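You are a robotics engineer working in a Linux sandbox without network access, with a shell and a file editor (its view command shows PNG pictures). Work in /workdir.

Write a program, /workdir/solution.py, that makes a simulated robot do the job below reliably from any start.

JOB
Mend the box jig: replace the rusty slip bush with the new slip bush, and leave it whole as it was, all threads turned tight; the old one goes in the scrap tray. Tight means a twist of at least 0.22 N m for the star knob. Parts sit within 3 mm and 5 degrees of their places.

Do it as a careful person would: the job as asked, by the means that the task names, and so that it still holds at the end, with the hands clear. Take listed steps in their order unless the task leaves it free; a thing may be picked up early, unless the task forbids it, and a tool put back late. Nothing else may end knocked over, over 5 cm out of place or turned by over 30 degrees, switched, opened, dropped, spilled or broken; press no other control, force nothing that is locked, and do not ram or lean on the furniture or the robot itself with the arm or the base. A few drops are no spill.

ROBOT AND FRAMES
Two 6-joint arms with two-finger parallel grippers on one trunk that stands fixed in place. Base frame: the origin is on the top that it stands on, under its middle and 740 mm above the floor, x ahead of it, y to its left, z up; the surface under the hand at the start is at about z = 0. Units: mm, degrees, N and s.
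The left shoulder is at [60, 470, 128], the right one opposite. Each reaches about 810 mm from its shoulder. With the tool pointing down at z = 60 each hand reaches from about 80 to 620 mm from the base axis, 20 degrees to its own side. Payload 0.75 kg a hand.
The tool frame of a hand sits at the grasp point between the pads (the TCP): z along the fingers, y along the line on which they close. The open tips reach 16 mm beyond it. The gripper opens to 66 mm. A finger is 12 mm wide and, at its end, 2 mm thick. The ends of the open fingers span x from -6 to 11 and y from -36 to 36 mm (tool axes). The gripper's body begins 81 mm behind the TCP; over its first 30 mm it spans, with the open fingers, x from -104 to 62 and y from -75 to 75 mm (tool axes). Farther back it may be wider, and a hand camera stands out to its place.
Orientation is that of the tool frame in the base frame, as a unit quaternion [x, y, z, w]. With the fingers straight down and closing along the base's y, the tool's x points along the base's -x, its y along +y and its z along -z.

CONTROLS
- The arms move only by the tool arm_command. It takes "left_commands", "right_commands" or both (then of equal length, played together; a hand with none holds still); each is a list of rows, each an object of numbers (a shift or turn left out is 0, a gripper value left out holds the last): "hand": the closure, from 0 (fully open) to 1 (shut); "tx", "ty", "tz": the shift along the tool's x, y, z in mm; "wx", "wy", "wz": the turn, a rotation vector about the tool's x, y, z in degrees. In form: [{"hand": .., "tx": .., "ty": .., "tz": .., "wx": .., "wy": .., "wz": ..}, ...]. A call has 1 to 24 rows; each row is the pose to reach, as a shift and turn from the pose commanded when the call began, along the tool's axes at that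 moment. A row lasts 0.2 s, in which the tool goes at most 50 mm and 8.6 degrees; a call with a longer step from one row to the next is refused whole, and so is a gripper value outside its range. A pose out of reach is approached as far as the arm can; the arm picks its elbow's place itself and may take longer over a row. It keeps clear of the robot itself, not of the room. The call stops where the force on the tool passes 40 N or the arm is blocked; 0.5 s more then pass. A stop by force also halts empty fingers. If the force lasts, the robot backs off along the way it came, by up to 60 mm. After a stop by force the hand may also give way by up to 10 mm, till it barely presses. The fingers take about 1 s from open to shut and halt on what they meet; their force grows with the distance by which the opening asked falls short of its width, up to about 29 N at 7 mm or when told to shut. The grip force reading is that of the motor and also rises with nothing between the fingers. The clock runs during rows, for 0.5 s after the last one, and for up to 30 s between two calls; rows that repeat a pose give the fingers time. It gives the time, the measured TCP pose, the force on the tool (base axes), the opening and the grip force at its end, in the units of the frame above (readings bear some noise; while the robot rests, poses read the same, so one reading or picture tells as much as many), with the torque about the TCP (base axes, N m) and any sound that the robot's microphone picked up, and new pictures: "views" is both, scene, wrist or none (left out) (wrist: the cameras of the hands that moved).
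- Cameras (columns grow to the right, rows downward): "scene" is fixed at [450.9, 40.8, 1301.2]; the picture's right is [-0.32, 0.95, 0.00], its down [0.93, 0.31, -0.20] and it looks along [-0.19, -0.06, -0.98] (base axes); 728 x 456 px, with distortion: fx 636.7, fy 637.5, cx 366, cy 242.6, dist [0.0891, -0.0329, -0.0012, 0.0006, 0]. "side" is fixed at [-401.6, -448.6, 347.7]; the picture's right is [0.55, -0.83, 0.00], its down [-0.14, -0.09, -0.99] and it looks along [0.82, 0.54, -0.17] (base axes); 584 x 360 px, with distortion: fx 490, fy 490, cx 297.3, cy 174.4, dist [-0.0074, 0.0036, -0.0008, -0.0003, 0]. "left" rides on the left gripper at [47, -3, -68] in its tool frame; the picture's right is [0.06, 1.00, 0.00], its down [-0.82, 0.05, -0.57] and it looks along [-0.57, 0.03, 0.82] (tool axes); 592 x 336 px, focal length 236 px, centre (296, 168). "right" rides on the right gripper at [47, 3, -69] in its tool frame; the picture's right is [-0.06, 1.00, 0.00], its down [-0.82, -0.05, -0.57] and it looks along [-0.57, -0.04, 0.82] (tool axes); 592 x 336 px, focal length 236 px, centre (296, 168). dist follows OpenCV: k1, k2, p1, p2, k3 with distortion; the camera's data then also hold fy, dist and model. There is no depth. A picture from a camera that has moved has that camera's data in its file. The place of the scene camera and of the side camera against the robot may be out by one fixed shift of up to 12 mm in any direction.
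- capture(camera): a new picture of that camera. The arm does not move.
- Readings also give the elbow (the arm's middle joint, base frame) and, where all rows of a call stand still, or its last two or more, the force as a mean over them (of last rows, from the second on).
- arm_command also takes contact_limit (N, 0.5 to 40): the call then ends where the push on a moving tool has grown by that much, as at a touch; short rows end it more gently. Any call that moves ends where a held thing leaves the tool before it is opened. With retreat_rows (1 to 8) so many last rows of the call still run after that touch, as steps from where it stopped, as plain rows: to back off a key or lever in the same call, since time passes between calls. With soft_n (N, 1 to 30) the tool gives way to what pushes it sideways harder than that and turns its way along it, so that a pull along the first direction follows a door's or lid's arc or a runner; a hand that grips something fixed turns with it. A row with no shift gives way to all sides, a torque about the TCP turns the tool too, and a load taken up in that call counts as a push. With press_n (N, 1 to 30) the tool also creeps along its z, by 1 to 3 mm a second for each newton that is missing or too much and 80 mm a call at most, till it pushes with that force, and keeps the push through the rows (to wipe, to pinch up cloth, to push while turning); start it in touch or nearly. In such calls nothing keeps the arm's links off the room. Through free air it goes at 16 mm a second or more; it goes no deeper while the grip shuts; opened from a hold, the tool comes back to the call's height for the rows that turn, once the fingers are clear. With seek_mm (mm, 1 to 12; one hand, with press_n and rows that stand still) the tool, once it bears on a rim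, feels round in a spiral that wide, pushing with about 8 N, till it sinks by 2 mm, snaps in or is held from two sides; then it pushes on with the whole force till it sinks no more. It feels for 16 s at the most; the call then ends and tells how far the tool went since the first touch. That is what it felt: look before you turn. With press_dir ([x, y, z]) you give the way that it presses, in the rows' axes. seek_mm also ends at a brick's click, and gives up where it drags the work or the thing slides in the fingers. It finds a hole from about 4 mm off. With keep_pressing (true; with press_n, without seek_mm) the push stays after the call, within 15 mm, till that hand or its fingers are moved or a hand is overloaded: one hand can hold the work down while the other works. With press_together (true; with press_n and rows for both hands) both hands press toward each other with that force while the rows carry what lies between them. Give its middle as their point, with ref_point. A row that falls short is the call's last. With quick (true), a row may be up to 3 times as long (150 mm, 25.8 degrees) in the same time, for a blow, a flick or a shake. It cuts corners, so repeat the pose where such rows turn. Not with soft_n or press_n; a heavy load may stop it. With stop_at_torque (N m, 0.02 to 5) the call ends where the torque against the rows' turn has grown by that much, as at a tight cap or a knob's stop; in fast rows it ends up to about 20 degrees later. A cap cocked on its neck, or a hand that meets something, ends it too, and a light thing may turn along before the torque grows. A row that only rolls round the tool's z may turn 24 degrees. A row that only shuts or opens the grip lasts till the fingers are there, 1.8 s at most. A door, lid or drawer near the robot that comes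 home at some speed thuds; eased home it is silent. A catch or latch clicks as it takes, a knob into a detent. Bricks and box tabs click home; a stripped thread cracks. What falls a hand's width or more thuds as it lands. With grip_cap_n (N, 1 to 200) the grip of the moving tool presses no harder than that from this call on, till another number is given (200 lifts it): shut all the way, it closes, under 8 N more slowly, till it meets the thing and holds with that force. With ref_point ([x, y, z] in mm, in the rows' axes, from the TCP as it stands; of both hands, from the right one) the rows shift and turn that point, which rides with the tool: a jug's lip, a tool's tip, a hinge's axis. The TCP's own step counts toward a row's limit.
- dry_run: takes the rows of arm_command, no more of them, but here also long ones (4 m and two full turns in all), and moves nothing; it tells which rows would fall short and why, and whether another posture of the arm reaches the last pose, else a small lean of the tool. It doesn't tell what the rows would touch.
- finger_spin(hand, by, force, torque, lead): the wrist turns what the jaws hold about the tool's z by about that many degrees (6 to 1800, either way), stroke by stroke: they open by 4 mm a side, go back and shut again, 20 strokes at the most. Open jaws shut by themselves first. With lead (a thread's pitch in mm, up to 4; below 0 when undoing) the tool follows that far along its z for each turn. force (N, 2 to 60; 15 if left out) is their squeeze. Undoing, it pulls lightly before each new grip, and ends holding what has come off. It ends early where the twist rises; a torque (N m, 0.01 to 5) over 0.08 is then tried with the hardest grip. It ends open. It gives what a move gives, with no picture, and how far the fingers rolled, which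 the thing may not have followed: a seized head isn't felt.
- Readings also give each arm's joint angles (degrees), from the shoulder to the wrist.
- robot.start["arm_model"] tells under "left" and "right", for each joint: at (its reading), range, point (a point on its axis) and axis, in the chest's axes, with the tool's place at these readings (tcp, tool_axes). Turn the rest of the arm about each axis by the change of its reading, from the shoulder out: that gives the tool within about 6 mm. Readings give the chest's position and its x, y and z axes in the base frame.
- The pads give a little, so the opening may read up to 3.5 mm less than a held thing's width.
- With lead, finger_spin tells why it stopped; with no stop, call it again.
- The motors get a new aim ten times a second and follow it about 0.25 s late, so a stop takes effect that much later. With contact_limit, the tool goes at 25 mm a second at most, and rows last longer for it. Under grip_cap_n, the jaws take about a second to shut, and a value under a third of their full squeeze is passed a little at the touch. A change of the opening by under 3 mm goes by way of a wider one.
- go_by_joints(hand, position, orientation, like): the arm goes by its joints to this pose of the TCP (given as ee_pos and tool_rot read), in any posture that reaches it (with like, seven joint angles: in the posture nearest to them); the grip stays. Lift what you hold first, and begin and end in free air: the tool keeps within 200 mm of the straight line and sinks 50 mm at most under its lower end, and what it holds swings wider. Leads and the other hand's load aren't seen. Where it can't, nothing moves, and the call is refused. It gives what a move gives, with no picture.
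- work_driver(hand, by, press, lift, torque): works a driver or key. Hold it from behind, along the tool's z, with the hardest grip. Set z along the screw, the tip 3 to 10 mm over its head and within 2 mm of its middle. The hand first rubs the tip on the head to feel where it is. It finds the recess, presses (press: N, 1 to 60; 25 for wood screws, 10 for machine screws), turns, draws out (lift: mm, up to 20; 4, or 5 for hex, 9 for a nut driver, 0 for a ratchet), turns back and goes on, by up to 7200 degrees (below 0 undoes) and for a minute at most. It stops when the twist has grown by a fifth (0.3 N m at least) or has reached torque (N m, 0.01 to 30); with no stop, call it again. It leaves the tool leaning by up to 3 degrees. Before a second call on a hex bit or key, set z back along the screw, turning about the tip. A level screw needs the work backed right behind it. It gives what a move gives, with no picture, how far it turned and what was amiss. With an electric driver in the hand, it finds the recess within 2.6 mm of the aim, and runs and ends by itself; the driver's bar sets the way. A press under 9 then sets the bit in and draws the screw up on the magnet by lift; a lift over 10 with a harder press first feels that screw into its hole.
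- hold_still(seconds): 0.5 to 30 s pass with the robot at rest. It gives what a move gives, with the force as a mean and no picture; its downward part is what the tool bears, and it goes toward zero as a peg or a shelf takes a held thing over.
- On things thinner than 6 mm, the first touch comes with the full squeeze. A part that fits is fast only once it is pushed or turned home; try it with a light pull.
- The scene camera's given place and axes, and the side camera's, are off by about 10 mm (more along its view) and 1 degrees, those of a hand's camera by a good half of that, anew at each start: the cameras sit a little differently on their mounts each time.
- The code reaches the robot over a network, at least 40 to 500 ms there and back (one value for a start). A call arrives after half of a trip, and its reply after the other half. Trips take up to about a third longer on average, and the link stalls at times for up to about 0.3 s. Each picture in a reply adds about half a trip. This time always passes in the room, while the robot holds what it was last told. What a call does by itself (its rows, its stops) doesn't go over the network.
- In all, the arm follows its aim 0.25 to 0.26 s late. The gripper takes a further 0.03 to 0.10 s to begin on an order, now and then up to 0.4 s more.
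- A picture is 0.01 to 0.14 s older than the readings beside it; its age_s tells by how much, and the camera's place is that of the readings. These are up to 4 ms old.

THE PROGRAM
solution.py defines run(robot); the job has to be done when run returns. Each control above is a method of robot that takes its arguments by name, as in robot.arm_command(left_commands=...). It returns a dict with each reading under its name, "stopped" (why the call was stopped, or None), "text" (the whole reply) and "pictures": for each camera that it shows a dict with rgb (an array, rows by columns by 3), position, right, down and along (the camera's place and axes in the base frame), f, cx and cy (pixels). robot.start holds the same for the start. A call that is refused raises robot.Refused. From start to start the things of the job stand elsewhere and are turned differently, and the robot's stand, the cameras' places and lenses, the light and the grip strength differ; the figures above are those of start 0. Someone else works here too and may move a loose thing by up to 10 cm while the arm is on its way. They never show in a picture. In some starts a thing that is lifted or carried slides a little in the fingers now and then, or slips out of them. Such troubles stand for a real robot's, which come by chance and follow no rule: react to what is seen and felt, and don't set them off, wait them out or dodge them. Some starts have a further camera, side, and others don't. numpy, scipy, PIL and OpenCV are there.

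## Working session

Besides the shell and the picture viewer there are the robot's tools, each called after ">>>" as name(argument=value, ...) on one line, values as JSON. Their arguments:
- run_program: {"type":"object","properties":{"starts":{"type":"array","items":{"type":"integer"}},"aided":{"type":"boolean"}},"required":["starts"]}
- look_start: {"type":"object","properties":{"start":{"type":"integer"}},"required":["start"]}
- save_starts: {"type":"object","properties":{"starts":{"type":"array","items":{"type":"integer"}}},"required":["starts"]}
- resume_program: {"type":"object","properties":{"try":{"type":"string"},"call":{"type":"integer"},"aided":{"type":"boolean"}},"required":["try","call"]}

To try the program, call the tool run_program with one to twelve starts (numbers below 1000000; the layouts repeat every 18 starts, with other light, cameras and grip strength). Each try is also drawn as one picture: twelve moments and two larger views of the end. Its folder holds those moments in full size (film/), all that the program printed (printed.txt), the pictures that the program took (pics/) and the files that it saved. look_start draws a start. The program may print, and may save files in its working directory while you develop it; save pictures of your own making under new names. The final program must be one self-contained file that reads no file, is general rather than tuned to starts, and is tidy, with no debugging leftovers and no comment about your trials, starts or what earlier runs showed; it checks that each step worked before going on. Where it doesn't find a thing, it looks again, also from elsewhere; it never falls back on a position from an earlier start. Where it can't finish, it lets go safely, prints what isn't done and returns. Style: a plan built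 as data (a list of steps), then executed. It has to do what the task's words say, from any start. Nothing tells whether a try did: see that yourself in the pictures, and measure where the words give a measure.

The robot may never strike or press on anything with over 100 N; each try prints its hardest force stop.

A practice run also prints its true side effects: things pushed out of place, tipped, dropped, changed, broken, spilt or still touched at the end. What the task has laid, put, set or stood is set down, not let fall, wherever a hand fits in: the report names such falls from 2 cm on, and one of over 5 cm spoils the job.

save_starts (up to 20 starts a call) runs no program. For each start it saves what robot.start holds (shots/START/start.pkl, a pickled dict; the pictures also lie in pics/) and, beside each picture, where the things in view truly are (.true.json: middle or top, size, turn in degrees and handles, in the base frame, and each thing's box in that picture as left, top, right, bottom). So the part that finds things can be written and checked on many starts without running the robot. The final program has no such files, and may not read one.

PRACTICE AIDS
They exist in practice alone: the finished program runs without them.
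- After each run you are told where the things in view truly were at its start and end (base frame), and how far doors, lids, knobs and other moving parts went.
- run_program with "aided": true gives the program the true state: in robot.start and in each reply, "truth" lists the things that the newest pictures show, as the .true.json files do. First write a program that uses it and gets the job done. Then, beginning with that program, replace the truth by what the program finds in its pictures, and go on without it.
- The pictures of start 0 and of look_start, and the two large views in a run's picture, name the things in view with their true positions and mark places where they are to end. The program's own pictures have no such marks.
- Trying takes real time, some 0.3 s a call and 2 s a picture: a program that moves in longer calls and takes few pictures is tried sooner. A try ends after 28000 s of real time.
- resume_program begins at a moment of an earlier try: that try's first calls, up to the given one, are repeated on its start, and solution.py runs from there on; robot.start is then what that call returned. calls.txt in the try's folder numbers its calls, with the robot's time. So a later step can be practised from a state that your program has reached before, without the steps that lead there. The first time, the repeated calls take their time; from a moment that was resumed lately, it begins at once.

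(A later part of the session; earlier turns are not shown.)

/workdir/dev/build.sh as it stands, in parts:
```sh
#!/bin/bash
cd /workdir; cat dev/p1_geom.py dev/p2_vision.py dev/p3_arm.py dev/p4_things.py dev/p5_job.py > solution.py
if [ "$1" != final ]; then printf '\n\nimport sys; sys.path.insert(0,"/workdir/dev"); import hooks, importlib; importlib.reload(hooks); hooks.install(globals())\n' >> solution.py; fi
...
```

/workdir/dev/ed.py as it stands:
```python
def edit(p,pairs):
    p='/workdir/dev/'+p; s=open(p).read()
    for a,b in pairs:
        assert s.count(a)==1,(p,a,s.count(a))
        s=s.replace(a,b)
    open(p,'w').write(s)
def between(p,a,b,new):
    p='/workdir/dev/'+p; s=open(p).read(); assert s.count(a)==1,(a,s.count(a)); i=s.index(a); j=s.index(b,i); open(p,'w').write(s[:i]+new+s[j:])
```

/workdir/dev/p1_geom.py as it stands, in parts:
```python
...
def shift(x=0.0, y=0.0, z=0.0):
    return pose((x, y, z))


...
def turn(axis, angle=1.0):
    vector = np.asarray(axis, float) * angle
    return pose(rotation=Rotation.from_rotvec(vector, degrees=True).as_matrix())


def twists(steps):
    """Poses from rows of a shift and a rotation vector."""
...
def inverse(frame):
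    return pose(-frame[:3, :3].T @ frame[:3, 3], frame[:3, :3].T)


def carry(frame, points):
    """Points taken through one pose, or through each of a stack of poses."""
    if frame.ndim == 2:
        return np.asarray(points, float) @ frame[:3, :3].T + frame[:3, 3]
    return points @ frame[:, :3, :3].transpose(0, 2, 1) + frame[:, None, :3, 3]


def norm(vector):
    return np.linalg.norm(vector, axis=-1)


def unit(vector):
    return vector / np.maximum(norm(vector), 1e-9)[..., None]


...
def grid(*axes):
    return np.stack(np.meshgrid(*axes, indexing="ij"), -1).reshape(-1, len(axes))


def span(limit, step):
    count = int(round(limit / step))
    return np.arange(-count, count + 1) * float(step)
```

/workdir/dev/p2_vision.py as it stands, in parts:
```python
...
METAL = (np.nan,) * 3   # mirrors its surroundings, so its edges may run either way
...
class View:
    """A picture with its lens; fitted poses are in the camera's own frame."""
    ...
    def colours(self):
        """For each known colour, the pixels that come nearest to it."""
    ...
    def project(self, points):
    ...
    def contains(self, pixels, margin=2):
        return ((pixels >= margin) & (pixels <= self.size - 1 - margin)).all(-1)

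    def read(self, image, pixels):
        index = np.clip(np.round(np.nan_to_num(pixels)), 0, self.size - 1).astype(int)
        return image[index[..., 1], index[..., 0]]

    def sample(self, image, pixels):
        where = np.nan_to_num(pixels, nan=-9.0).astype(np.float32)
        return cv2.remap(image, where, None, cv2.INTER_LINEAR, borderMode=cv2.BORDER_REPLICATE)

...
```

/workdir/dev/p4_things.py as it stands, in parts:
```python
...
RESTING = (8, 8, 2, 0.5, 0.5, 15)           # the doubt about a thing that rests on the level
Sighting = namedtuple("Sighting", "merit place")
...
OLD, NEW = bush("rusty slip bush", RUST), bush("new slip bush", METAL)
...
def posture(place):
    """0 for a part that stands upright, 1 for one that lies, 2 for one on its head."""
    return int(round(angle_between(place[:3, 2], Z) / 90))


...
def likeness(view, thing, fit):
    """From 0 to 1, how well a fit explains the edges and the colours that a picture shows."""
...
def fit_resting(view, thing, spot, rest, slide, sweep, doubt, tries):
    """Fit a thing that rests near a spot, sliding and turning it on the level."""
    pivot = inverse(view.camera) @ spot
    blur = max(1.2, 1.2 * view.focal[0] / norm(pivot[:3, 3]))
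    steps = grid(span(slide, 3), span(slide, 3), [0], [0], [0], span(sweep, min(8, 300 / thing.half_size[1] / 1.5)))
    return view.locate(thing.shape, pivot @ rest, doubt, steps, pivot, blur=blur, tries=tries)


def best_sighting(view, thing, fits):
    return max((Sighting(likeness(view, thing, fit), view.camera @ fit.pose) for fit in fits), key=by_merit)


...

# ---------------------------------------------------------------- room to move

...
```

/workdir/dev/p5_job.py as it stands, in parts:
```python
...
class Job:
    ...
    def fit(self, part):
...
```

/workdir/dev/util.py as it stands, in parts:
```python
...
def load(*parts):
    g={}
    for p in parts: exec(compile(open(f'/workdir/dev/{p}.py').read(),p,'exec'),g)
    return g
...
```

View /tmp/m.png

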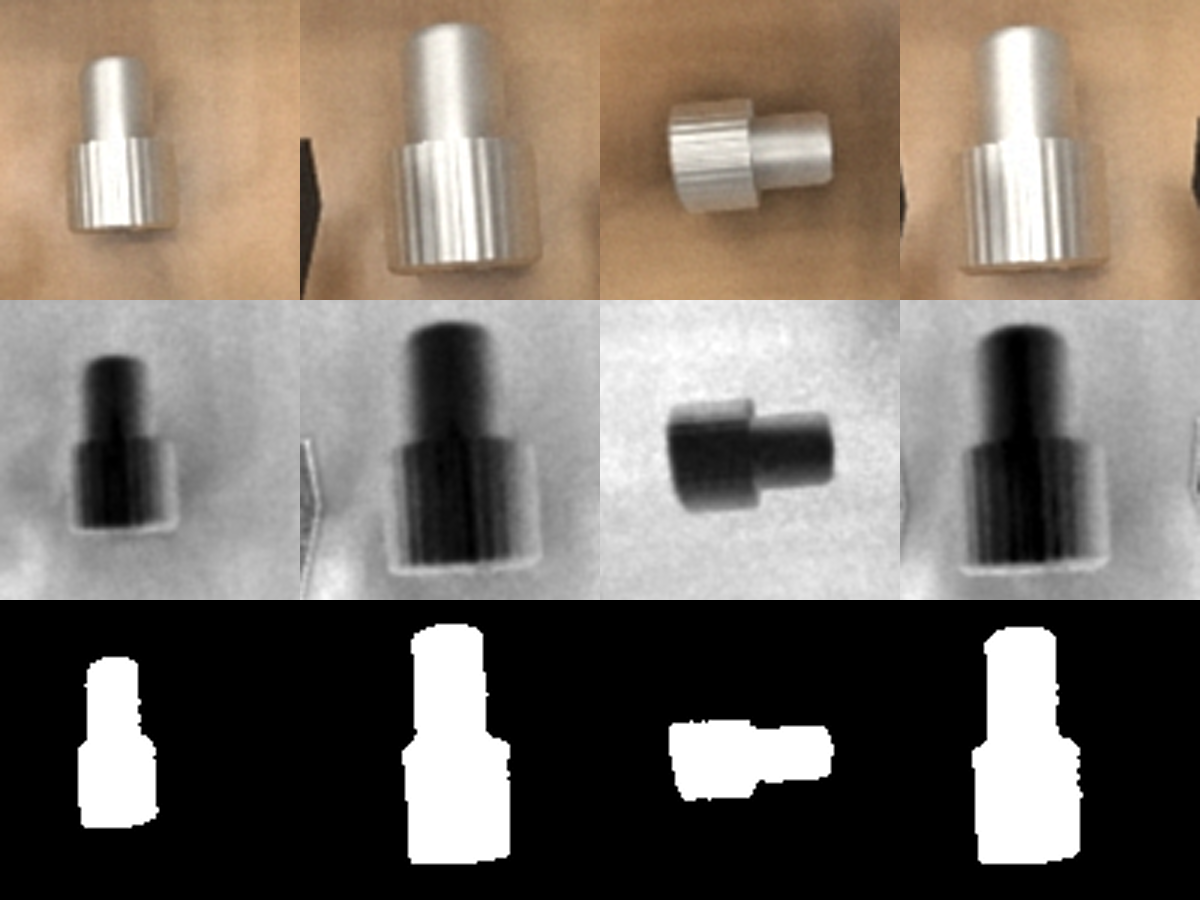

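```bash
cd /workdir/dev && python - <<'E'
from ed import *
between('p4_things.py','def best_sighting(','# ---------------------------------------------------------------- room','''def streak(view, spot, yaws):
    """The sighting of a steel bush that lies: its flanks mirror the bench, but its back shows as a grey streak."""
    points = grid([0], span(16, 2), np.arange(-5, 42, 2))
    template = np.maximum(np.abs(points[:, 1]) - np.where(points[:, 2] < 18, 6, 9), np.abs(points[:, 2] - 18) - 18) < 1
    grey = cv2.GaussianBlur(view.colours[METAL].astype(np.float32), (0, 0), 1)
    lying, _ = NEW.rests[1]
    for steps in ((span(12, 3), span(12, 3), yaws), (span(3, 1), span(3, 1), span(10, 2.5))):
        spots = spot @ twists(grid(steps[0], steps[1], [0], [0], [0], steps[2]))
        seen = view.sample(grey, view.project(carry(inverse(view.camera) @ spots @ lying, points)))
        agreement = unit(seen - seen.mean(1, keepdims=True)) @ unit(template - template.mean())
        spot = spots[agreement.argmax()]
    pixels = view.project(carry(inverse(view.camera) @ spot @ lying, points[template]))
    clear = (view.contains(pixels) & (view.read(view.hidden, pixels) == 0)).mean()
    return Sighting(2.5 * (agreement.max() - 0.6) * clear ** 2, spot @ lying)


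def sighting(view, thing, fit):
    return Sighting(likeness(view, thing, fit), view.camera @ fit.pose)


def track(view, thing, last):
    """The sighting of a thing that is still about where it was."""
    spot = shift(*last[:3, 3])
    found = [sighting(view, thing, fit_resting(view, thing, spot, inverse(spot) @ last, 6, 0, RESTING, 2))]
    if thing is NEW and posture(last) == 1:
        heading = np.degrees(np.arctan2(last[1, 2], last[0, 2]))
        found.append(streak(view, shift(*carry(last, 22 * Z) - 12 * Z), heading + span(12, 12)))
    return max(found, key=by_merit)


def search(view, thing, spots, doubt=RESTING):
    """Sightings of a thing that rests near some spots, one way or another; the likeliest first."""
    best, oblong = [], thing.half_size[0] != thing.half_size[1]
    for spot in spots:
        found = [streak(view, spot, np.arange(0, 360, 15))] if thing is NEW else []
        for rest, period in thing.rests:
            yaws = np.arange(0, period, 45) if period == 360 else [0]
            slide, sweep = max(12, 0.35 * thing.half_size[0]), 6 if oblong else period / len(yaws) / 2
            fits = [fit_resting(view, thing, spot @ turn(Z, yaw), rest, slide, sweep, doubt, 3 if len(yaws) == 1 else 1)
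                    for yaw in yaws]
            found += [sighting(view, thing, fit) for fit in fits]
        best.append(max(found, key=by_merit))
    return sorted(best, key=by_merit, reverse=True)


''')
E
cd ..; cat > dev/t5.py <<'E'
import sys; sys.path.insert(0,'/workdir/dev')
from util import *
g=load('p1_geom','p2_vision','p3_arm','p4_things'); globals().update(g)
for d in ('015_start3','014_start3','015_start2','015_start14','015_start8','015_start9'):
    log=pickle.load(open(f'/workdir/runs/{d}/log.pkl','rb')); K=pickle.load(open(sorted(glob.glob(f'/workdir/runs/{d}/state_2*'))[0],'rb'))['K']; n=0
    for i,L in enumerate(log):
        tr={t['name']:t for t in L['truth'] or [] if 'centre' in t}
        if NEW.name not in tr or NEW.name in L['seated'] or L['hold'] or L['mount'] is None: continue
        t=tr[NEW.name]; c=carry(L['J'],np.array(t['centre'])-K)
        v=View(L['pic']); v.camera=L['camera']; v.hidden=L['hidden']
        if norm(c-v.camera[:3,3])>300: continue
        n+=1
        if n>12: break
        t0=time.time(); m,p=streak(v,shift(c[0]+4,c[1]-4),np.arange(0,360,15))
        print(d,i,'tilt',t['tilt'],f'dist {norm(c-v.camera[:3,3]):.0f} merit {m:.2f}',carry(p,18*Z)-c,f'head {np.degrees(np.arctan2(p[1,2],p[0,2])):.0f} {time.time()-t0:.2f}s', f'{track(v,NEW,p).merit:.2f}')
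E
python dev/t5.py; python dev/t2.py 3 21 39 57 2 6 14 17
```

```text
015_start3 2 tilt 90 dist 181 merit 0.89 [9. 1. 0.] head -90 0.13s 0.89
015_start3 13 tilt 90 dist 280 merit -0.00 [-14.94 -18.31   0.  ] head -10 0.10s 0.00
015_start3 26 tilt 90 dist 156 merit 0.86 [0. 4. 0.] head -90 0.09s 0.86
015_start3 27 tilt 90 dist 113 merit 0.82 [1.17 4.   0.  ] head -93 0.09s 0.82
015_start3 28 tilt 90 dist 273 merit 0.84 [0. 0. 0.] head -90 0.08s 0.84
015_start3 29 tilt 90 dist 181 merit 0.90 [ 1. -2.  0.] head -90 0.08s 0.90
015_start3 30 tilt 90 dist 156 merit 0.85 [-0.17  2.    0.  ] head -88 0.08s 0.85
015_start3 31 tilt 90 dist 116 merit 0.83 [0.17 2.   0.  ] head -93 0.08s 0.83
015_start3 32 tilt 90 dist 273 merit 0.87 [ 0. -1.  0.] head -90 0.08s 0.87
015_start3 33 tilt 90 dist 180 merit 0.87 [ 1. -2.  0.] head -90 0.09s 0.87
015_start3 34 tilt 90 dist 158 merit 0.83 [0. 2. 0.] head -90 0.09s 0.83
015_start3 35 tilt 90 dist 116 merit 0.84 [0. 2. 0.] head -90 0.09s 0.84
014_start3 12 tilt 90 dist 277 merit -0.00 [-14.94 -18.31   0.  ] head -10 0.09s 0.00
014_start3 16 tilt 90 dist 215 merit -0.00 [-14.94 -18.31   0.  ] head -10 0.09s 0.00
014_start3 25 tilt 90 dist 155 merit 0.87 [0. 6. 0.] head -90 0.09s 0.87
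014_start3 26 tilt 90 dist 263 merit 0.88 [0. 2. 0.] head -90 0.08s 0.88
014_start3 27 tilt 90 dist 181 merit 0.80 [ 1.83 -2.    0.  ] head -88 0.08s 0.80
014_start3 28 tilt 90 dist 162 merit 0.85 [-3.  4.  0.] head -90 0.09s 0.85
014_start3 29 tilt 90 dist 263 merit 0.90 [ 0. -2.  0.] head -90 0.09s 0.90
014_start3 30 tilt 90 dist 181 merit 0.85 [ 2. -2.  0.] head -90 0.09s 0.85
014_start3 31 tilt 90 dist 161 merit 0.84 [-4.  5.  0.] head -90 0.08s 0.84
014_start3 32 tilt 90 dist 263 merit 0.88 [ 0.17 -3.    0.  ] head -93 0.08s 0.88
014_start3 33 tilt 90 dist 183 merit 0.85 [ 1. -1.  0.] head -90 0.08s 0.85
014_start3 34 tilt 90 dist 160 merit 0.84 [-5.  6.  0.] head -90 0.08s 0.84
015_start2 2 tilt 0 dist 158 merit -0.51 [ 2. -2. -6.] head 0 0.08s 0.16
015_start2 13 tilt 0 dist 243 merit -0.00 [-14.94 -18.31  -6.  ] head -10 0.08s 0.00
015_start2 17 tilt 0 dist 217 merit -0.00 [-14.94 -18.31  -6.  ] head -10 0.09s 0.00
015_start2 21 tilt 0 dist 277 merit -0.00 [ 7.35 -9.85 -6.  ] head -118 0.08s 0.00
015_start2 28 tilt 0 dist 162 merit -0.62 [-2.  1. -6.] head 0 0.08s 0.18
015_start2 29 tilt 0 dist 122 merit -0.54 [-1.  2. -6.] head 0 0.08s 0.10
015_start14 2 tilt 0 dist 154 merit -0.33 [13.86  0.04 -6.  ] head -165 0.09s 0.13
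015_start14 5 tilt 0 dist 208 merit -0.00 [ 15.22 -12.35  -6.  ] head -33 0.08s 0.00
015_start14 6 tilt 0 dist 185 merit -0.00 [15.   -9.83 -6.  ] head -2 0.08s 0.00
015_start14 7 tilt 0 dist 187 merit -0.00 [  7. -16.  -6.] head 0 0.08s 0.00
015_start14 8 tilt 0 dist 185 merit -0.00 [ 22.11 -20.02  -6.  ] head 175 0.08s 0.00
015_start14 9 tilt 0 dist 188 merit -0.00 [-14.98  -0.35  -6.  ] head 5 0.08s 0.00
015_start14 10 tilt 0 dist 189 merit -0.00 [ 15. -17.  -6.] head 0 0.08s 0.00
015_start14 11 tilt 0 dist 189 merit -0.00 [  9.89 -20.02  -6.  ] head 5 0.08s 0.00
015_start14 12 tilt 0 dist 192 merit -0.00 [14.46 -8.24 -6.  ] head -5 0.08s 0.00
015_start14 15 tilt 0 dist 257 merit -0.00 [-14.94 -18.31  -6.  ] head -10 0.08s 0.00
015_start14 16 tilt 0 dist 238 merit -0.04 [-14.94 -18.31  -6.  ] head -10 0.09s 0.00
015_start14 20 tilt 0 dist 261 merit 0.02 [20.61 -5.02 -6.  ] head 148 0.08s 0.07
015_start8 1 tilt 0 dist 298 merit -1.24 [ 14.85 -16.55  -6.  ] head 118 0.08s 0.07
015_start8 2 tilt 0 dist 161 merit -0.33 [13.71  0.51 -6.  ] head 172 0.09s 0.28
015_start8 3 tilt 0 dist 251 merit -0.00 [-14.94 -18.31  -6.  ] head -10 0.09s 0.00
015_start8 4 tilt 0 dist 244 merit -0.02 [ -2.17 -23.    -6.  ] head 87 0.08s 0.00
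015_start8 5 tilt 0 dist 244 merit -0.03 [  0.31 -22.94  -6.  ] head 80 0.08s 0.00
015_start8 6 tilt 0 dist 247 merit -0.01 [ -3.17 -23.    -6.  ] head 87 0.08s 0.06
015_start8 7 tilt 0 dist 244 merit -0.01 [ -3.35 -22.98  -6.  ] head 85 0.08s 0.16
015_start8 8 tilt 0 dist 233 merit 0.00 [-12.21 -18.65  -6.  ] head 62 0.08s 0.00
015_start8 9 tilt 0 dist 236 merit 0.00 [-12.37 -18.56  -6.  ] head 60 0.08s 0.00
015_start8 10 tilt 0 dist 235 merit 0.00 [-12.06 -18.72  -6.  ] head 65 0.09s 0.00
015_start8 13 tilt 0 dist 134 merit -0.37 [14.16 13.89 -6.  ] head -130 0.08s 0.08
015_start8 16 tilt 0 dist 255 merit -0.00 [-14.94 -18.31  -6.  ] head -10 0.07s 0.00
015_start9 2 tilt 0 dist 160 merit -0.32 [ 6.58  3.37 -6.  ] head -57 0.07s 0.21
015_start9 3 tilt 0 dist 266 merit -0.05 [  6.65 -16.98  -6.  ] head 85 0.07s 0.01
015_start9 4 tilt 0 dist 250 merit -0.00 [  6.17 -14.    -6.  ] head 92 0.07s 0.00
015_start9 5 tilt 0 dist 242 merit -0.00 [  8.26 -23.58  -6.  ] head 78 0.07s 0.00
015_start9 6 tilt 0 dist 250 merit -0.00 [  4.59 -23.37  -6.  ] head 68 0.07s 0.00
015_start9 7 tilt 0 dist 251 merit -0.00 [ 4.9  -8.38 -6.  ] head 75 0.07s 0.00
015_start9 8 tilt 0 dist 252 merit -0.00 [ -2.21 -23.17  -6.  ] head 70 0.07s 0.00
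015_start9 9 tilt 0 dist 247 merit -0.00 [ -6.01 -22.97  -6.  ] head 72 0.07s 0.00
015_start9 10 tilt 0 dist 252 merit -0.00 [-14.97 -11.52  -6.  ] head 7 0.07s 0.00
015_start9 13 tilt 0 dist 133 merit -0.34 [15.87  8.02 -6.  ] head -147 0.08s 0.13
015_start9 14 tilt 0 dist 217 merit -0.00 [21.47  3.14 -6.  ] head 110 0.07s 0.00
015_start9 18 tilt 0 dist 247 merit -0.15 [ -2.98 -14.41  -6.  ] head -35 0.07s 0.21
3 jig 0.92 tray 0.88 rank 0 merit 0.83 err 3.5 post 1/90 false [(0.49, [-317.0, 80.0], 2)] 6.4s
21 jig 0.88 tray 0.94 rank 0 merit 0.83 err 2.0 post 1/90 false [(0.47, [75.0, 240.0], 1)] 6.4s
39 jig 0.83 tray 0.68 rank 0 merit 0.82 err 2.5 post 1/90 false [(0.51, [-324.0, 162.0], 1)] 6.4s
57 jig 0.87 tray 0.85 rank 0 merit 0.71 err 2.5 post 1/90 false [(0.49, [129.0, -72.0], 1)] 6.4s
2 jig 0.82 tray 0.94 rank 0 merit 0.58 err 0.6 post 0/0 false [(0.54, [-188.0, 37.0], 1)] 6.4s
6 jig 0.73 tray 0.76 rank 0 merit 0.58 err 0.9 post 0/0 false [(0.44, [-346.0, -58.0], 2)] 6.3s
14 jig 0.90 tray 0.85 rank 0 merit 0.44 err 0.6 post 0/0 false [(0.43, [197.0, -138.0], 1)] 5.4s
17 jig 0.81 tray 0.85 rank 1 merit 0.49 err 0.8 post 0/0 false [(0.52, [-320.0, 105.0], 1)] 6.4s
```

```bash
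cd /workdir; ls; ls dev; wc -l dev/p*.py; cat dev/build.sh; cat dev/p1_geom.py dev/p2_vision.py
```

```text
__pycache__
dev
pics
runs
shots
solution.py
start0
__pycache__
base0.py
brief.sh
build.sh
c1.py
c2.py
c3.py
c4.py
c5.py
crop_new.py
e1.py
e2.py
e3.py
e4.py
e5.py
e6.py
ed.py
fing0.py
fing1.py
hooks.py
kin.py
lay.py
m1.py
m2.py
mos.py
p1_geom.py
p2_vision.py
p3_arm.py
p4_things.py
p5_job.py
showlog.py
t1.py
t2.py
t3.py
t4.py
t5.py
util.py
w1.py
x1.py
zoom.py
  104 dev/p1_geom.py
  280 dev/p2_vision.py
  309 dev/p3_arm.py
  334 dev/p4_things.py
  634 dev/p5_job.py
 1661 total
#!/bin/bash
cd /workdir; cat dev/p1_geom.py dev/p2_vision.py dev/p3_arm.py dev/p4_things.py dev/p5_job.py > solution.py
if [ "$1" != final ]; then printf '\n\nimport sys; sys.path.insert(0,"/workdir/dev"); import hooks, importlib; importlib.reload(hooks); hooks.install(globals())\n' >> solution.py; fi
if [ -n "$2" ]; then cat dev/$2 >> solution.py; fi
python -m py_compile solution.py && echo built
"""Mend the box jig: change its rusty slip bush for the new one."""
from collections import namedtuple
from dataclasses import dataclass
from functools import cached_property
from itertools import product
from operator import attrgetter

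import cv2
import numpy as np
from scipy import ndimage
from scipy.sparse.csgraph import dijkstra
from scipy.spatial.transform import Rotation

# ---------------------------------------------------------------- geometry
# Poses are 4 x 4 matrices; lengths are in mm and angles in degrees.

X, Y, Z = np.eye(3)


def pose(position=(0, 0, 0), rotation=np.eye(3)):
    out = np.eye(4)
    out[:3, :3], out[:3, 3] = rotation, position
    return out


def shift(x=0.0, y=0.0, z=0.0):
    return pose((x, y, z))


def lifted(frame, height):
    return shift(z=height) @ frame


def turn(axis, angle=1.0):
    vector = np.asarray(axis, float) * angle
    return pose(rotation=Rotation.from_rotvec(vector, degrees=True).as_matrix())


def twists(steps):
    """Poses from rows of a shift and a rotation vector."""
    steps = np.atleast_2d(np.array(steps, float))
    out = np.tile(np.eye(4), (len(steps), 1, 1))
    out[:, :3, :3] = Rotation.from_rotvec(steps[:, 3:], degrees=True).as_matrix()
    out[:, :3, 3] = steps[:, :3]
    return out


def twist(step):
    return twists(step)[0]


def untwist(frame):
    return np.r_[frame[:3, 3], Rotation.from_matrix(frame[:3, :3]).as_rotvec(degrees=True)]


def inverse(frame):
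    return pose(-frame[:3, :3].T @ frame[:3, 3], frame[:3, :3].T)


def carry(frame, points):
    """Points taken through one pose, or through each of a stack of poses."""
    if frame.ndim == 2:
        return np.asarray(points, float) @ frame[:3, :3].T + frame[:3, 3]
    return points @ frame[:, :3, :3].transpose(0, 2, 1) + frame[:, None, :3, 3]


def norm(vector):
    return np.linalg.norm(vector, axis=-1)


def unit(vector):
    return vector / np.maximum(norm(vector), 1e-9)[..., None]


def angle_between(a, b):
    return np.degrees(np.arccos(np.clip(unit(a) @ unit(b), -1, 1)))


def yaw_of(frame):
    return np.degrees(np.arctan2(frame[1, 0], frame[0, 0]))


def wrapped(angle, period=360.0):
    return (angle + period / 2) % period - period / 2


def gap(goal, frame):
    """Shift and turn, in the outer axes, that take a pose to the goal."""
    rotation = Rotation.from_matrix(goal[:3, :3] @ frame[:3, :3].T)
    return np.r_[goal[:3, 3] - frame[:3, 3], rotation.as_rotvec(degrees=True)]


def moved(frame, step):
    """The pose shifted, and turned about its own origin, in the outer axes."""
    return pose(frame[:3, 3] + step[:3], turn(step[3:])[:3, :3] @ frame[:3, :3])


def grid(*axes):
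    return np.stack(np.meshgrid(*axes, indexing="ij"), -1).reshape(-1, len(axes))


def span(limit, step):
    count = int(round(limit / step))
    return np.arange(-count, count + 1) * float(step)


# ---------------------------------------------------------------- shapes

WOOD, RED, GREY = (205, 170, 130), (165, 70, 65), (130, 135, 150)
BLACK, BLUE, RUST, YELLOW = (50, 50, 55), (40, 70, 150), (140, 72, 40), (200, 175, 40)
METAL = (np.nan,) * 3   # mirrors its surroundings, so its edges may run either way

CELL = 3.0              # the bench is mapped in square cells
CELLS = grid(np.arange(-120, 660, CELL), np.arange(-720, 520, CELL))
PLAN_SIZE = tuple(len(np.unique(axis)) for axis in CELLS.T)

Edges = namedtuple("Edges", "points tangents tones")
Fit = namedtuple("Fit", "pose support count firmness", defaults=(0.0, 0, None))


def circle(radius, x=0.0, y=0.0, corners=36):
    angles = np.arange(corners) * 2 * np.pi / corners
    return np.c_[x + radius * np.cos(angles), y + radius * np.sin(angles)]


def rectangle(half_x, half_y, x=0.0, y=0.0):
    return np.array([(1, -1), (1, 1), (-1, 1), (-1, -1)]) * (half_x, half_y) + (x, y)


def raised(outline, z):
    return np.c_[outline, np.full(len(outline), float(z))]


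def along_outline(outline, spacing=3.0):
    """Points along a closed outline, with the direction and the number of their side."""
    sides = np.roll(outline, -1, 0) - outline
    counts = np.maximum(1, np.round(norm(sides) / spacing)).astype(int)
    index = np.repeat(np.arange(len(outline)), counts)
    share = np.concatenate([(np.arange(n) + 0.5) / n for n in counts])
    return outline[index] + sides[index] * share[:, None], unit(sides)[index], index


class Prism:
    """An anticlockwise outline drawn out along z, with round holes in its end faces."""

    def __init__(self, outline, low, high, colour, holes=(), traced=True, hollow=False):
        self.outline, self.low, self.high = np.asarray(outline, float), low, high
        self.colour, self.traced, self.hollow = colour, traced, hollow
        self.rim, self.rim_way, self.rim_side = along_outline(self.outline)
        self.holes = [along_outline(circle(*hole, corners=24)[::-1]) for hole in holes]
        sides = np.roll(self.outline, -1, 0) - self.outline
        self.normals = np.c_[sides[:, 1], -sides[:, 0]]

    def remoteness(self, eye):
        return (abs(np.clip(eye[2], self.low, self.high) - eye[2]),
                norm(self.outline.mean(0) - eye[:2]))

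    def edges(self, eye):
        """The edges that face the eye, as (points, tangents, kind), the solid on their left."""
        facing = ((eye[:2] - self.outline) * self.normals).sum(1) > 0
        seen = facing[self.rim_side]
        found = []
        for z, face_seen, way in ((self.high, eye[2] > self.high, 1), (self.low, eye[2] < self.low, -1)):
            rim, tangents = raised(self.rim, z), way * raised(self.rim_way, 0)
            if not face_seen:
                found.append((rim[seen], -tangents[seen], "outline"))
                continue
            found.append((rim[~seen], tangents[~seen], "outline"))
            if not self.hollow:
                found.append((rim[seen], tangents[seen], "crease"))
            found += [(raised(p, z), way * raised(t, 0), "hole") for p, t, _ in self.holes]
        heights = np.arange(self.low + 1.5, self.high - 1, 2.0)
        for corner in np.flatnonzero(facing != np.roll(facing, 1)):
            points = np.c_[np.tile(self.outline[corner], (len(heights), 1)), heights]
            found.append((points, np.tile(-Z if facing[corner] else Z, (len(heights), 1)), "outline"))
        return found

    @cached_property
    def surface(self):
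        """Points that are spread over the walls and the upper face."""
        middle = self.outline.mean(0)
        rings = np.linspace(0, 1, int(norm(self.rim - middle).min() / 6) + 2)[:0 if self.hollow else -1]
        levels = np.linspace(self.low, self.high, int((self.high - self.low) / 7) + 2)
        return np.concatenate([raised(self.rim, z) for z in levels]
                              + [raised(middle + ring * (self.rim[::2] - middle), self.high) for ring in rings])

    def paint(self, canvas, view, frame, value):
        ends = [view.project(carry(frame, raised(self.outline, z))) for z in (self.low, self.high)]
        if not np.isfinite(ends).all():
            return
        low, high = np.round(np.clip(ends, -9000, 9000) * 8).astype(np.int32)
        sides = np.stack([low, np.roll(low, -1, 0), np.roll(high, -1, 0), high], 1)
        for polygon in (low, high, *sides):
            cv2.fillPoly(canvas, [polygon], value, shift=3)


# ---------------------------------------------------------------- pictures

class View:
    """A picture with its lens; fitted poses are in the camera's own frame."""

    def __init__(self, picture):
        self.rgb = picture["rgb"].astype(np.float32)
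        self.smooth = cv2.GaussianBlur(self.rgb, (0, 0), 0.6)
        self.size = np.array(self.rgb.shape[1::-1])
        self.focal = np.array([picture["f"], picture.get("fy", picture["f"])])
        self.centre = np.array([picture["cx"], picture["cy"]], float)
        self.distortion = np.asarray(picture.get("dist", np.zeros(5)), float)
        axes = np.array([picture[name] for name in ("right", "down", "along")]).T
        self.camera = pose(picture["position"], Rotation.from_matrix(axes).as_matrix())
        self.hidden = np.zeros(self.rgb.shape[:2], np.uint8)

    @cached_property
    def colours(self):
        """For each known colour, the pixels that come nearest to it."""
        tints, light = tint(self.smooth), self.smooth[..., 1]
        wood, wood_light = tint(np.array(WOOD)), 160.0
        for _ in range(3):
            near = (norm(tints - wood) < 0.12) & (light > 70)
            if near.mean() > 0.02:
                wood, wood_light = np.median(tints[near], 0), np.median(light[near])
        known = {WOOD: wood, METAL: -0.15 * wood, **{c: tint(np.array(c)) for c in (RED, BLUE, RUST, YELLOW)}}
        nearest = np.argmin([norm(tints - value) for value in known.values()], 0)
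        masks = {colour: nearest == number for number, colour in enumerate(known)}
        masks[BLACK] = masks[METAL] & (light < 0.62 * wood_light) | masks[WOOD] & (light < 0.35 * wood_light)
        masks[METAL] &= ~masks[BLACK]
        masks[WOOD] &= ~masks[BLACK]
        return masks

    @cached_property
    def ground(self):
        """The pixels of what parts may lie on: the bench, the jig's base and the tray."""
        return self.colours[WOOD] | self.colours[RED] | self.colours[YELLOW]

    def project(self, points):
        depth = np.where(points[..., 2:] > 5, points[..., 2:], np.nan)
        flat = points[..., :2] / depth
        if self.distortion.any():
            k1, k2, p1, p2, k3 = self.distortion
            x, y = flat[..., 0], flat[..., 1]
            r2 = np.minimum(x * x + y * y, 1.0)
            radial = 1 + r2 * (k1 + r2 * (k2 + r2 * k3))
            flat = np.stack([x * radial + 2 * p1 * x * y + p2 * (r2 + 2 * x * x),
                             y * radial + 2 * p2 * x * y + p1 * (r2 + 2 * y * y)], -1)
        return flat * self.focal + self.centre

    def plan(self, mask, z):
        """The cells of the bench, at some height, that lie in sight on a mask's pixels."""
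        pixels = self.project(carry(inverse(self.camera), raised(CELLS, z)))
        return (self.contains(pixels) & self.read((mask > 0) & (self.hidden == 0), pixels)).reshape(PLAN_SIZE)

    def contains(self, pixels, margin=2):
        return ((pixels >= margin) & (pixels <= self.size - 1 - margin)).all(-1)

    def read(self, image, pixels):
        index = np.clip(np.round(np.nan_to_num(pixels)), 0, self.size - 1).astype(int)
        return image[index[..., 1], index[..., 0]]

    def sample(self, image, pixels):
        where = np.nan_to_num(pixels, nan=-9.0).astype(np.float32)
        return cv2.remap(image, where, None, cv2.INTER_LINEAR, borderMode=cv2.BORDER_REPLICATE)

    def trace(self, frame, edges):
        """The pixels of edge points, and their normals out of the solid."""
        pixels = self.project(carry(frame, edges.points))
        way = unit(self.project(carry(frame, edges.points + 0.2 * edges.tangents)) - pixels)
        return pixels, np.stack([-way[..., 1], way[..., 0]], -1)

    def cover(self, shape, frame):
        """The pixels that a shape covers."""
        mask = np.zeros_like(self.hidden)
        for prism in shape:
            prism.paint(mask, self, frame, 1)
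        return cv2.dilate(mask, np.ones((5, 5), np.uint8))

    def visible_edges(self, shape, frame, hidden):
        """A shape's edges in sight, each with the step in colour that it should show."""
        eye = inverse(frame)[:3, 3]
        order = sorted(shape, key=lambda prism: prism.remoteness(eye), reverse=True)
        labels = np.zeros_like(self.hidden)
        for number, prism in enumerate(order, 1):
            prism.paint(labels, self, frame, number)
        labels[hidden > 0] = len(order) + 1
        colours = np.array([WOOD] + [prism.colour for prism in order] + [METAL])
        parts = [(np.zeros((0, 3)),) * 3]
        for number, prism in enumerate(order, 1):
            for points, tangents, kind in prism.edges(eye) if prism.traced else ():
                pixels, normals = self.trace(frame, Edges(points, tangents, None))
                inner, outer = (self.read(labels, pixels + way * normals) for way in (-1.5, 2.5))
                beyond = outer < number if kind == "outline" else outer == number
                keep = self.contains(pixels, 3) & (inner == number) & beyond
                tones = unit(colours[number] - colours[outer])
                if kind != "outline":
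                    tones[:] = unit(np.ones(3)) if kind == "hole" and prism.colour not in (BLACK, METAL) else 0
                parts.append((points[keep], tangents[keep], np.nan_to_num(tones[keep])))
        return Edges(*(np.concatenate(column) for column in zip(*parts)))

    def find_edges(self, pixels, normals, tones, reach):
        """How far along each normal the best edge lies, and how strong it is."""
        steps = span(reach + 2, 0.5)
        profile = self.sample(self.smooth, pixels[:, None] + steps[:, None] * normals[:, None])
        strength = contrast(profile[:, :-4] - profile[:, 4:], tones[:, None])
        steps = steps[2:-2]
        middle = strength[:, 1:-1]
        peaks = (middle >= strength[:, :-2]) & (middle >= strength[:, 2:])
        merit = np.sqrt(middle) * peaks * np.exp(-0.5 * (steps[1:-1] / (0.8 * reach)) ** 2)
        best, rows = merit.argmax(1) + 1, np.arange(len(pixels))
        before, peak, after = (strength[rows, best + k] for k in (-1, 0, 1))
        fine = np.clip(0.5 * (after - before) / np.maximum(2 * peak - before - after, 1e-3), -1, 1)
        return steps[best] + 0.5 * fine, np.where(merit.max(1) > 0, peak, 0)

    def fit(self, edges_at, frame, doubt, reaches, pivot=None):
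        """Pull a pose onto the picture's edges, within a doubt about the axes of the pivot."""
        pivot = frame if pivot is None else pivot
        rest, step, doubt = inverse(pivot) @ frame, np.zeros(6), np.array(doubt, float)
        for reach in reaches:
            frame = pivot @ twist(step) @ rest
            edges = edges_at(frame)
            if len(edges.points) < 12:
                return Fit(frame)
            pixels, normals = self.trace(frame, edges)
            offsets, strength = self.find_edges(pixels, normals, edges.tones, reach)
            targets = pixels + offsets[:, None] * normals
            trust = np.clip((strength - 6) / 25, 0, 1)
            for _ in range(4):
                trials = pivot @ twists(step + np.r_[np.zeros((1, 6)), 0.01 * np.eye(6)]) @ rest
                misses = np.nan_to_num(((self.project(carry(trials, edges.points)) - targets) * normals).sum(-1))
                slopes = (misses[1:] - misses[0]) / 0.01
                weights = 2 * trust / (1 + (misses[0] / max(0.35 * reach, 0.6)) ** 2) ** 2
                firmness = (slopes * weights) @ slopes.T + np.diag(doubt ** -2)
                step -= np.linalg.solve(firmness, (slopes * weights) @ misses[0] + step / doubt ** 2)
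        agreed = (np.abs(misses[0]) < 1.0) & (strength > 10)
        return Fit(pivot @ twist(step) @ rest, agreed.mean(), int(agreed.sum()), firmness)

    def rank(self, edges, frames, blur):
        """How well each of many poses lays the same edges on the blurred picture."""
        blurred = cv2.GaussianBlur(self.rgb, (0, 0), blur)
        stride = max(1, len(edges.points) // 220)
        edges = Edges(*(column[::stride] for column in edges))
        scores = []
        for batch in np.array_split(frames, len(frames) // 500 + 1):
            pixels, normals = self.trace(batch, edges)
            inner, outer = (self.sample(blurred, pixels + way * blur * normals) for way in (-1.2, 1.2))
            strength = contrast(inner - outer, edges.tones)
            clear = self.contains(pixels) & (self.read(self.hidden, pixels) == 0)
            scores.append(np.where(clear, strength / (strength + 30), 0.15).mean(1))
        return np.concatenate(scores)

    def locate(self, shape, frame, doubt, steps=None, pivot=None, hidden=None, blur=2.0, tries=4):
        """The pose of a shape, sought among steps about the pivot and then fitted."""
        hidden = self.hidden if hidden is None else hidden

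        def edges_at(trial):
            return self.visible_edges(shape, trial, hidden)

        if steps is None:
            return self.fit(edges_at, frame, doubt, (6, 4, 2.5, 1.5, 1.5), pivot)
        pivot = frame if pivot is None else pivot
        pivots = pivot @ twists(steps)
        frames = pivots @ inverse(pivot) @ frame
        edges = self.visible_edges(shape, frame, np.zeros_like(hidden))
        if len(edges.points) < 12:
            return Fit(frame)
        scores = self.rank(edges, frames, blur)
        marks = self.project(carry(frames, edges.points[::len(edges.points) // 8]))
        fits = []
        for _ in range(tries):
            best = scores.argmax()
            fits.append(self.fit(edges_at, frames[best], doubt, (2.5 * blur, 4, 2.5, 1.5, 1.5), pivots[best]))
            scores[np.nan_to_num(norm(marks - marks[best])).max(1) < 3 * blur] = 0
        return max(fits, key=lambda fit: fit.support * fit.count)


def tint(rgb):
    """Red and blue against green, whatever the brightness."""
    logs = np.log(rgb + 8.0)
    return logs[..., ::2] - logs[..., 1:2]


def contrast(steps, tones):
    """The size of steps in colour, as far as they go the way that is expected."""
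    size = norm(steps)
    agreement = np.where(tones.any(-1), np.maximum((steps * tones).sum(-1), 0), 0.7 * size)
    return np.sqrt(size * agreement)
```

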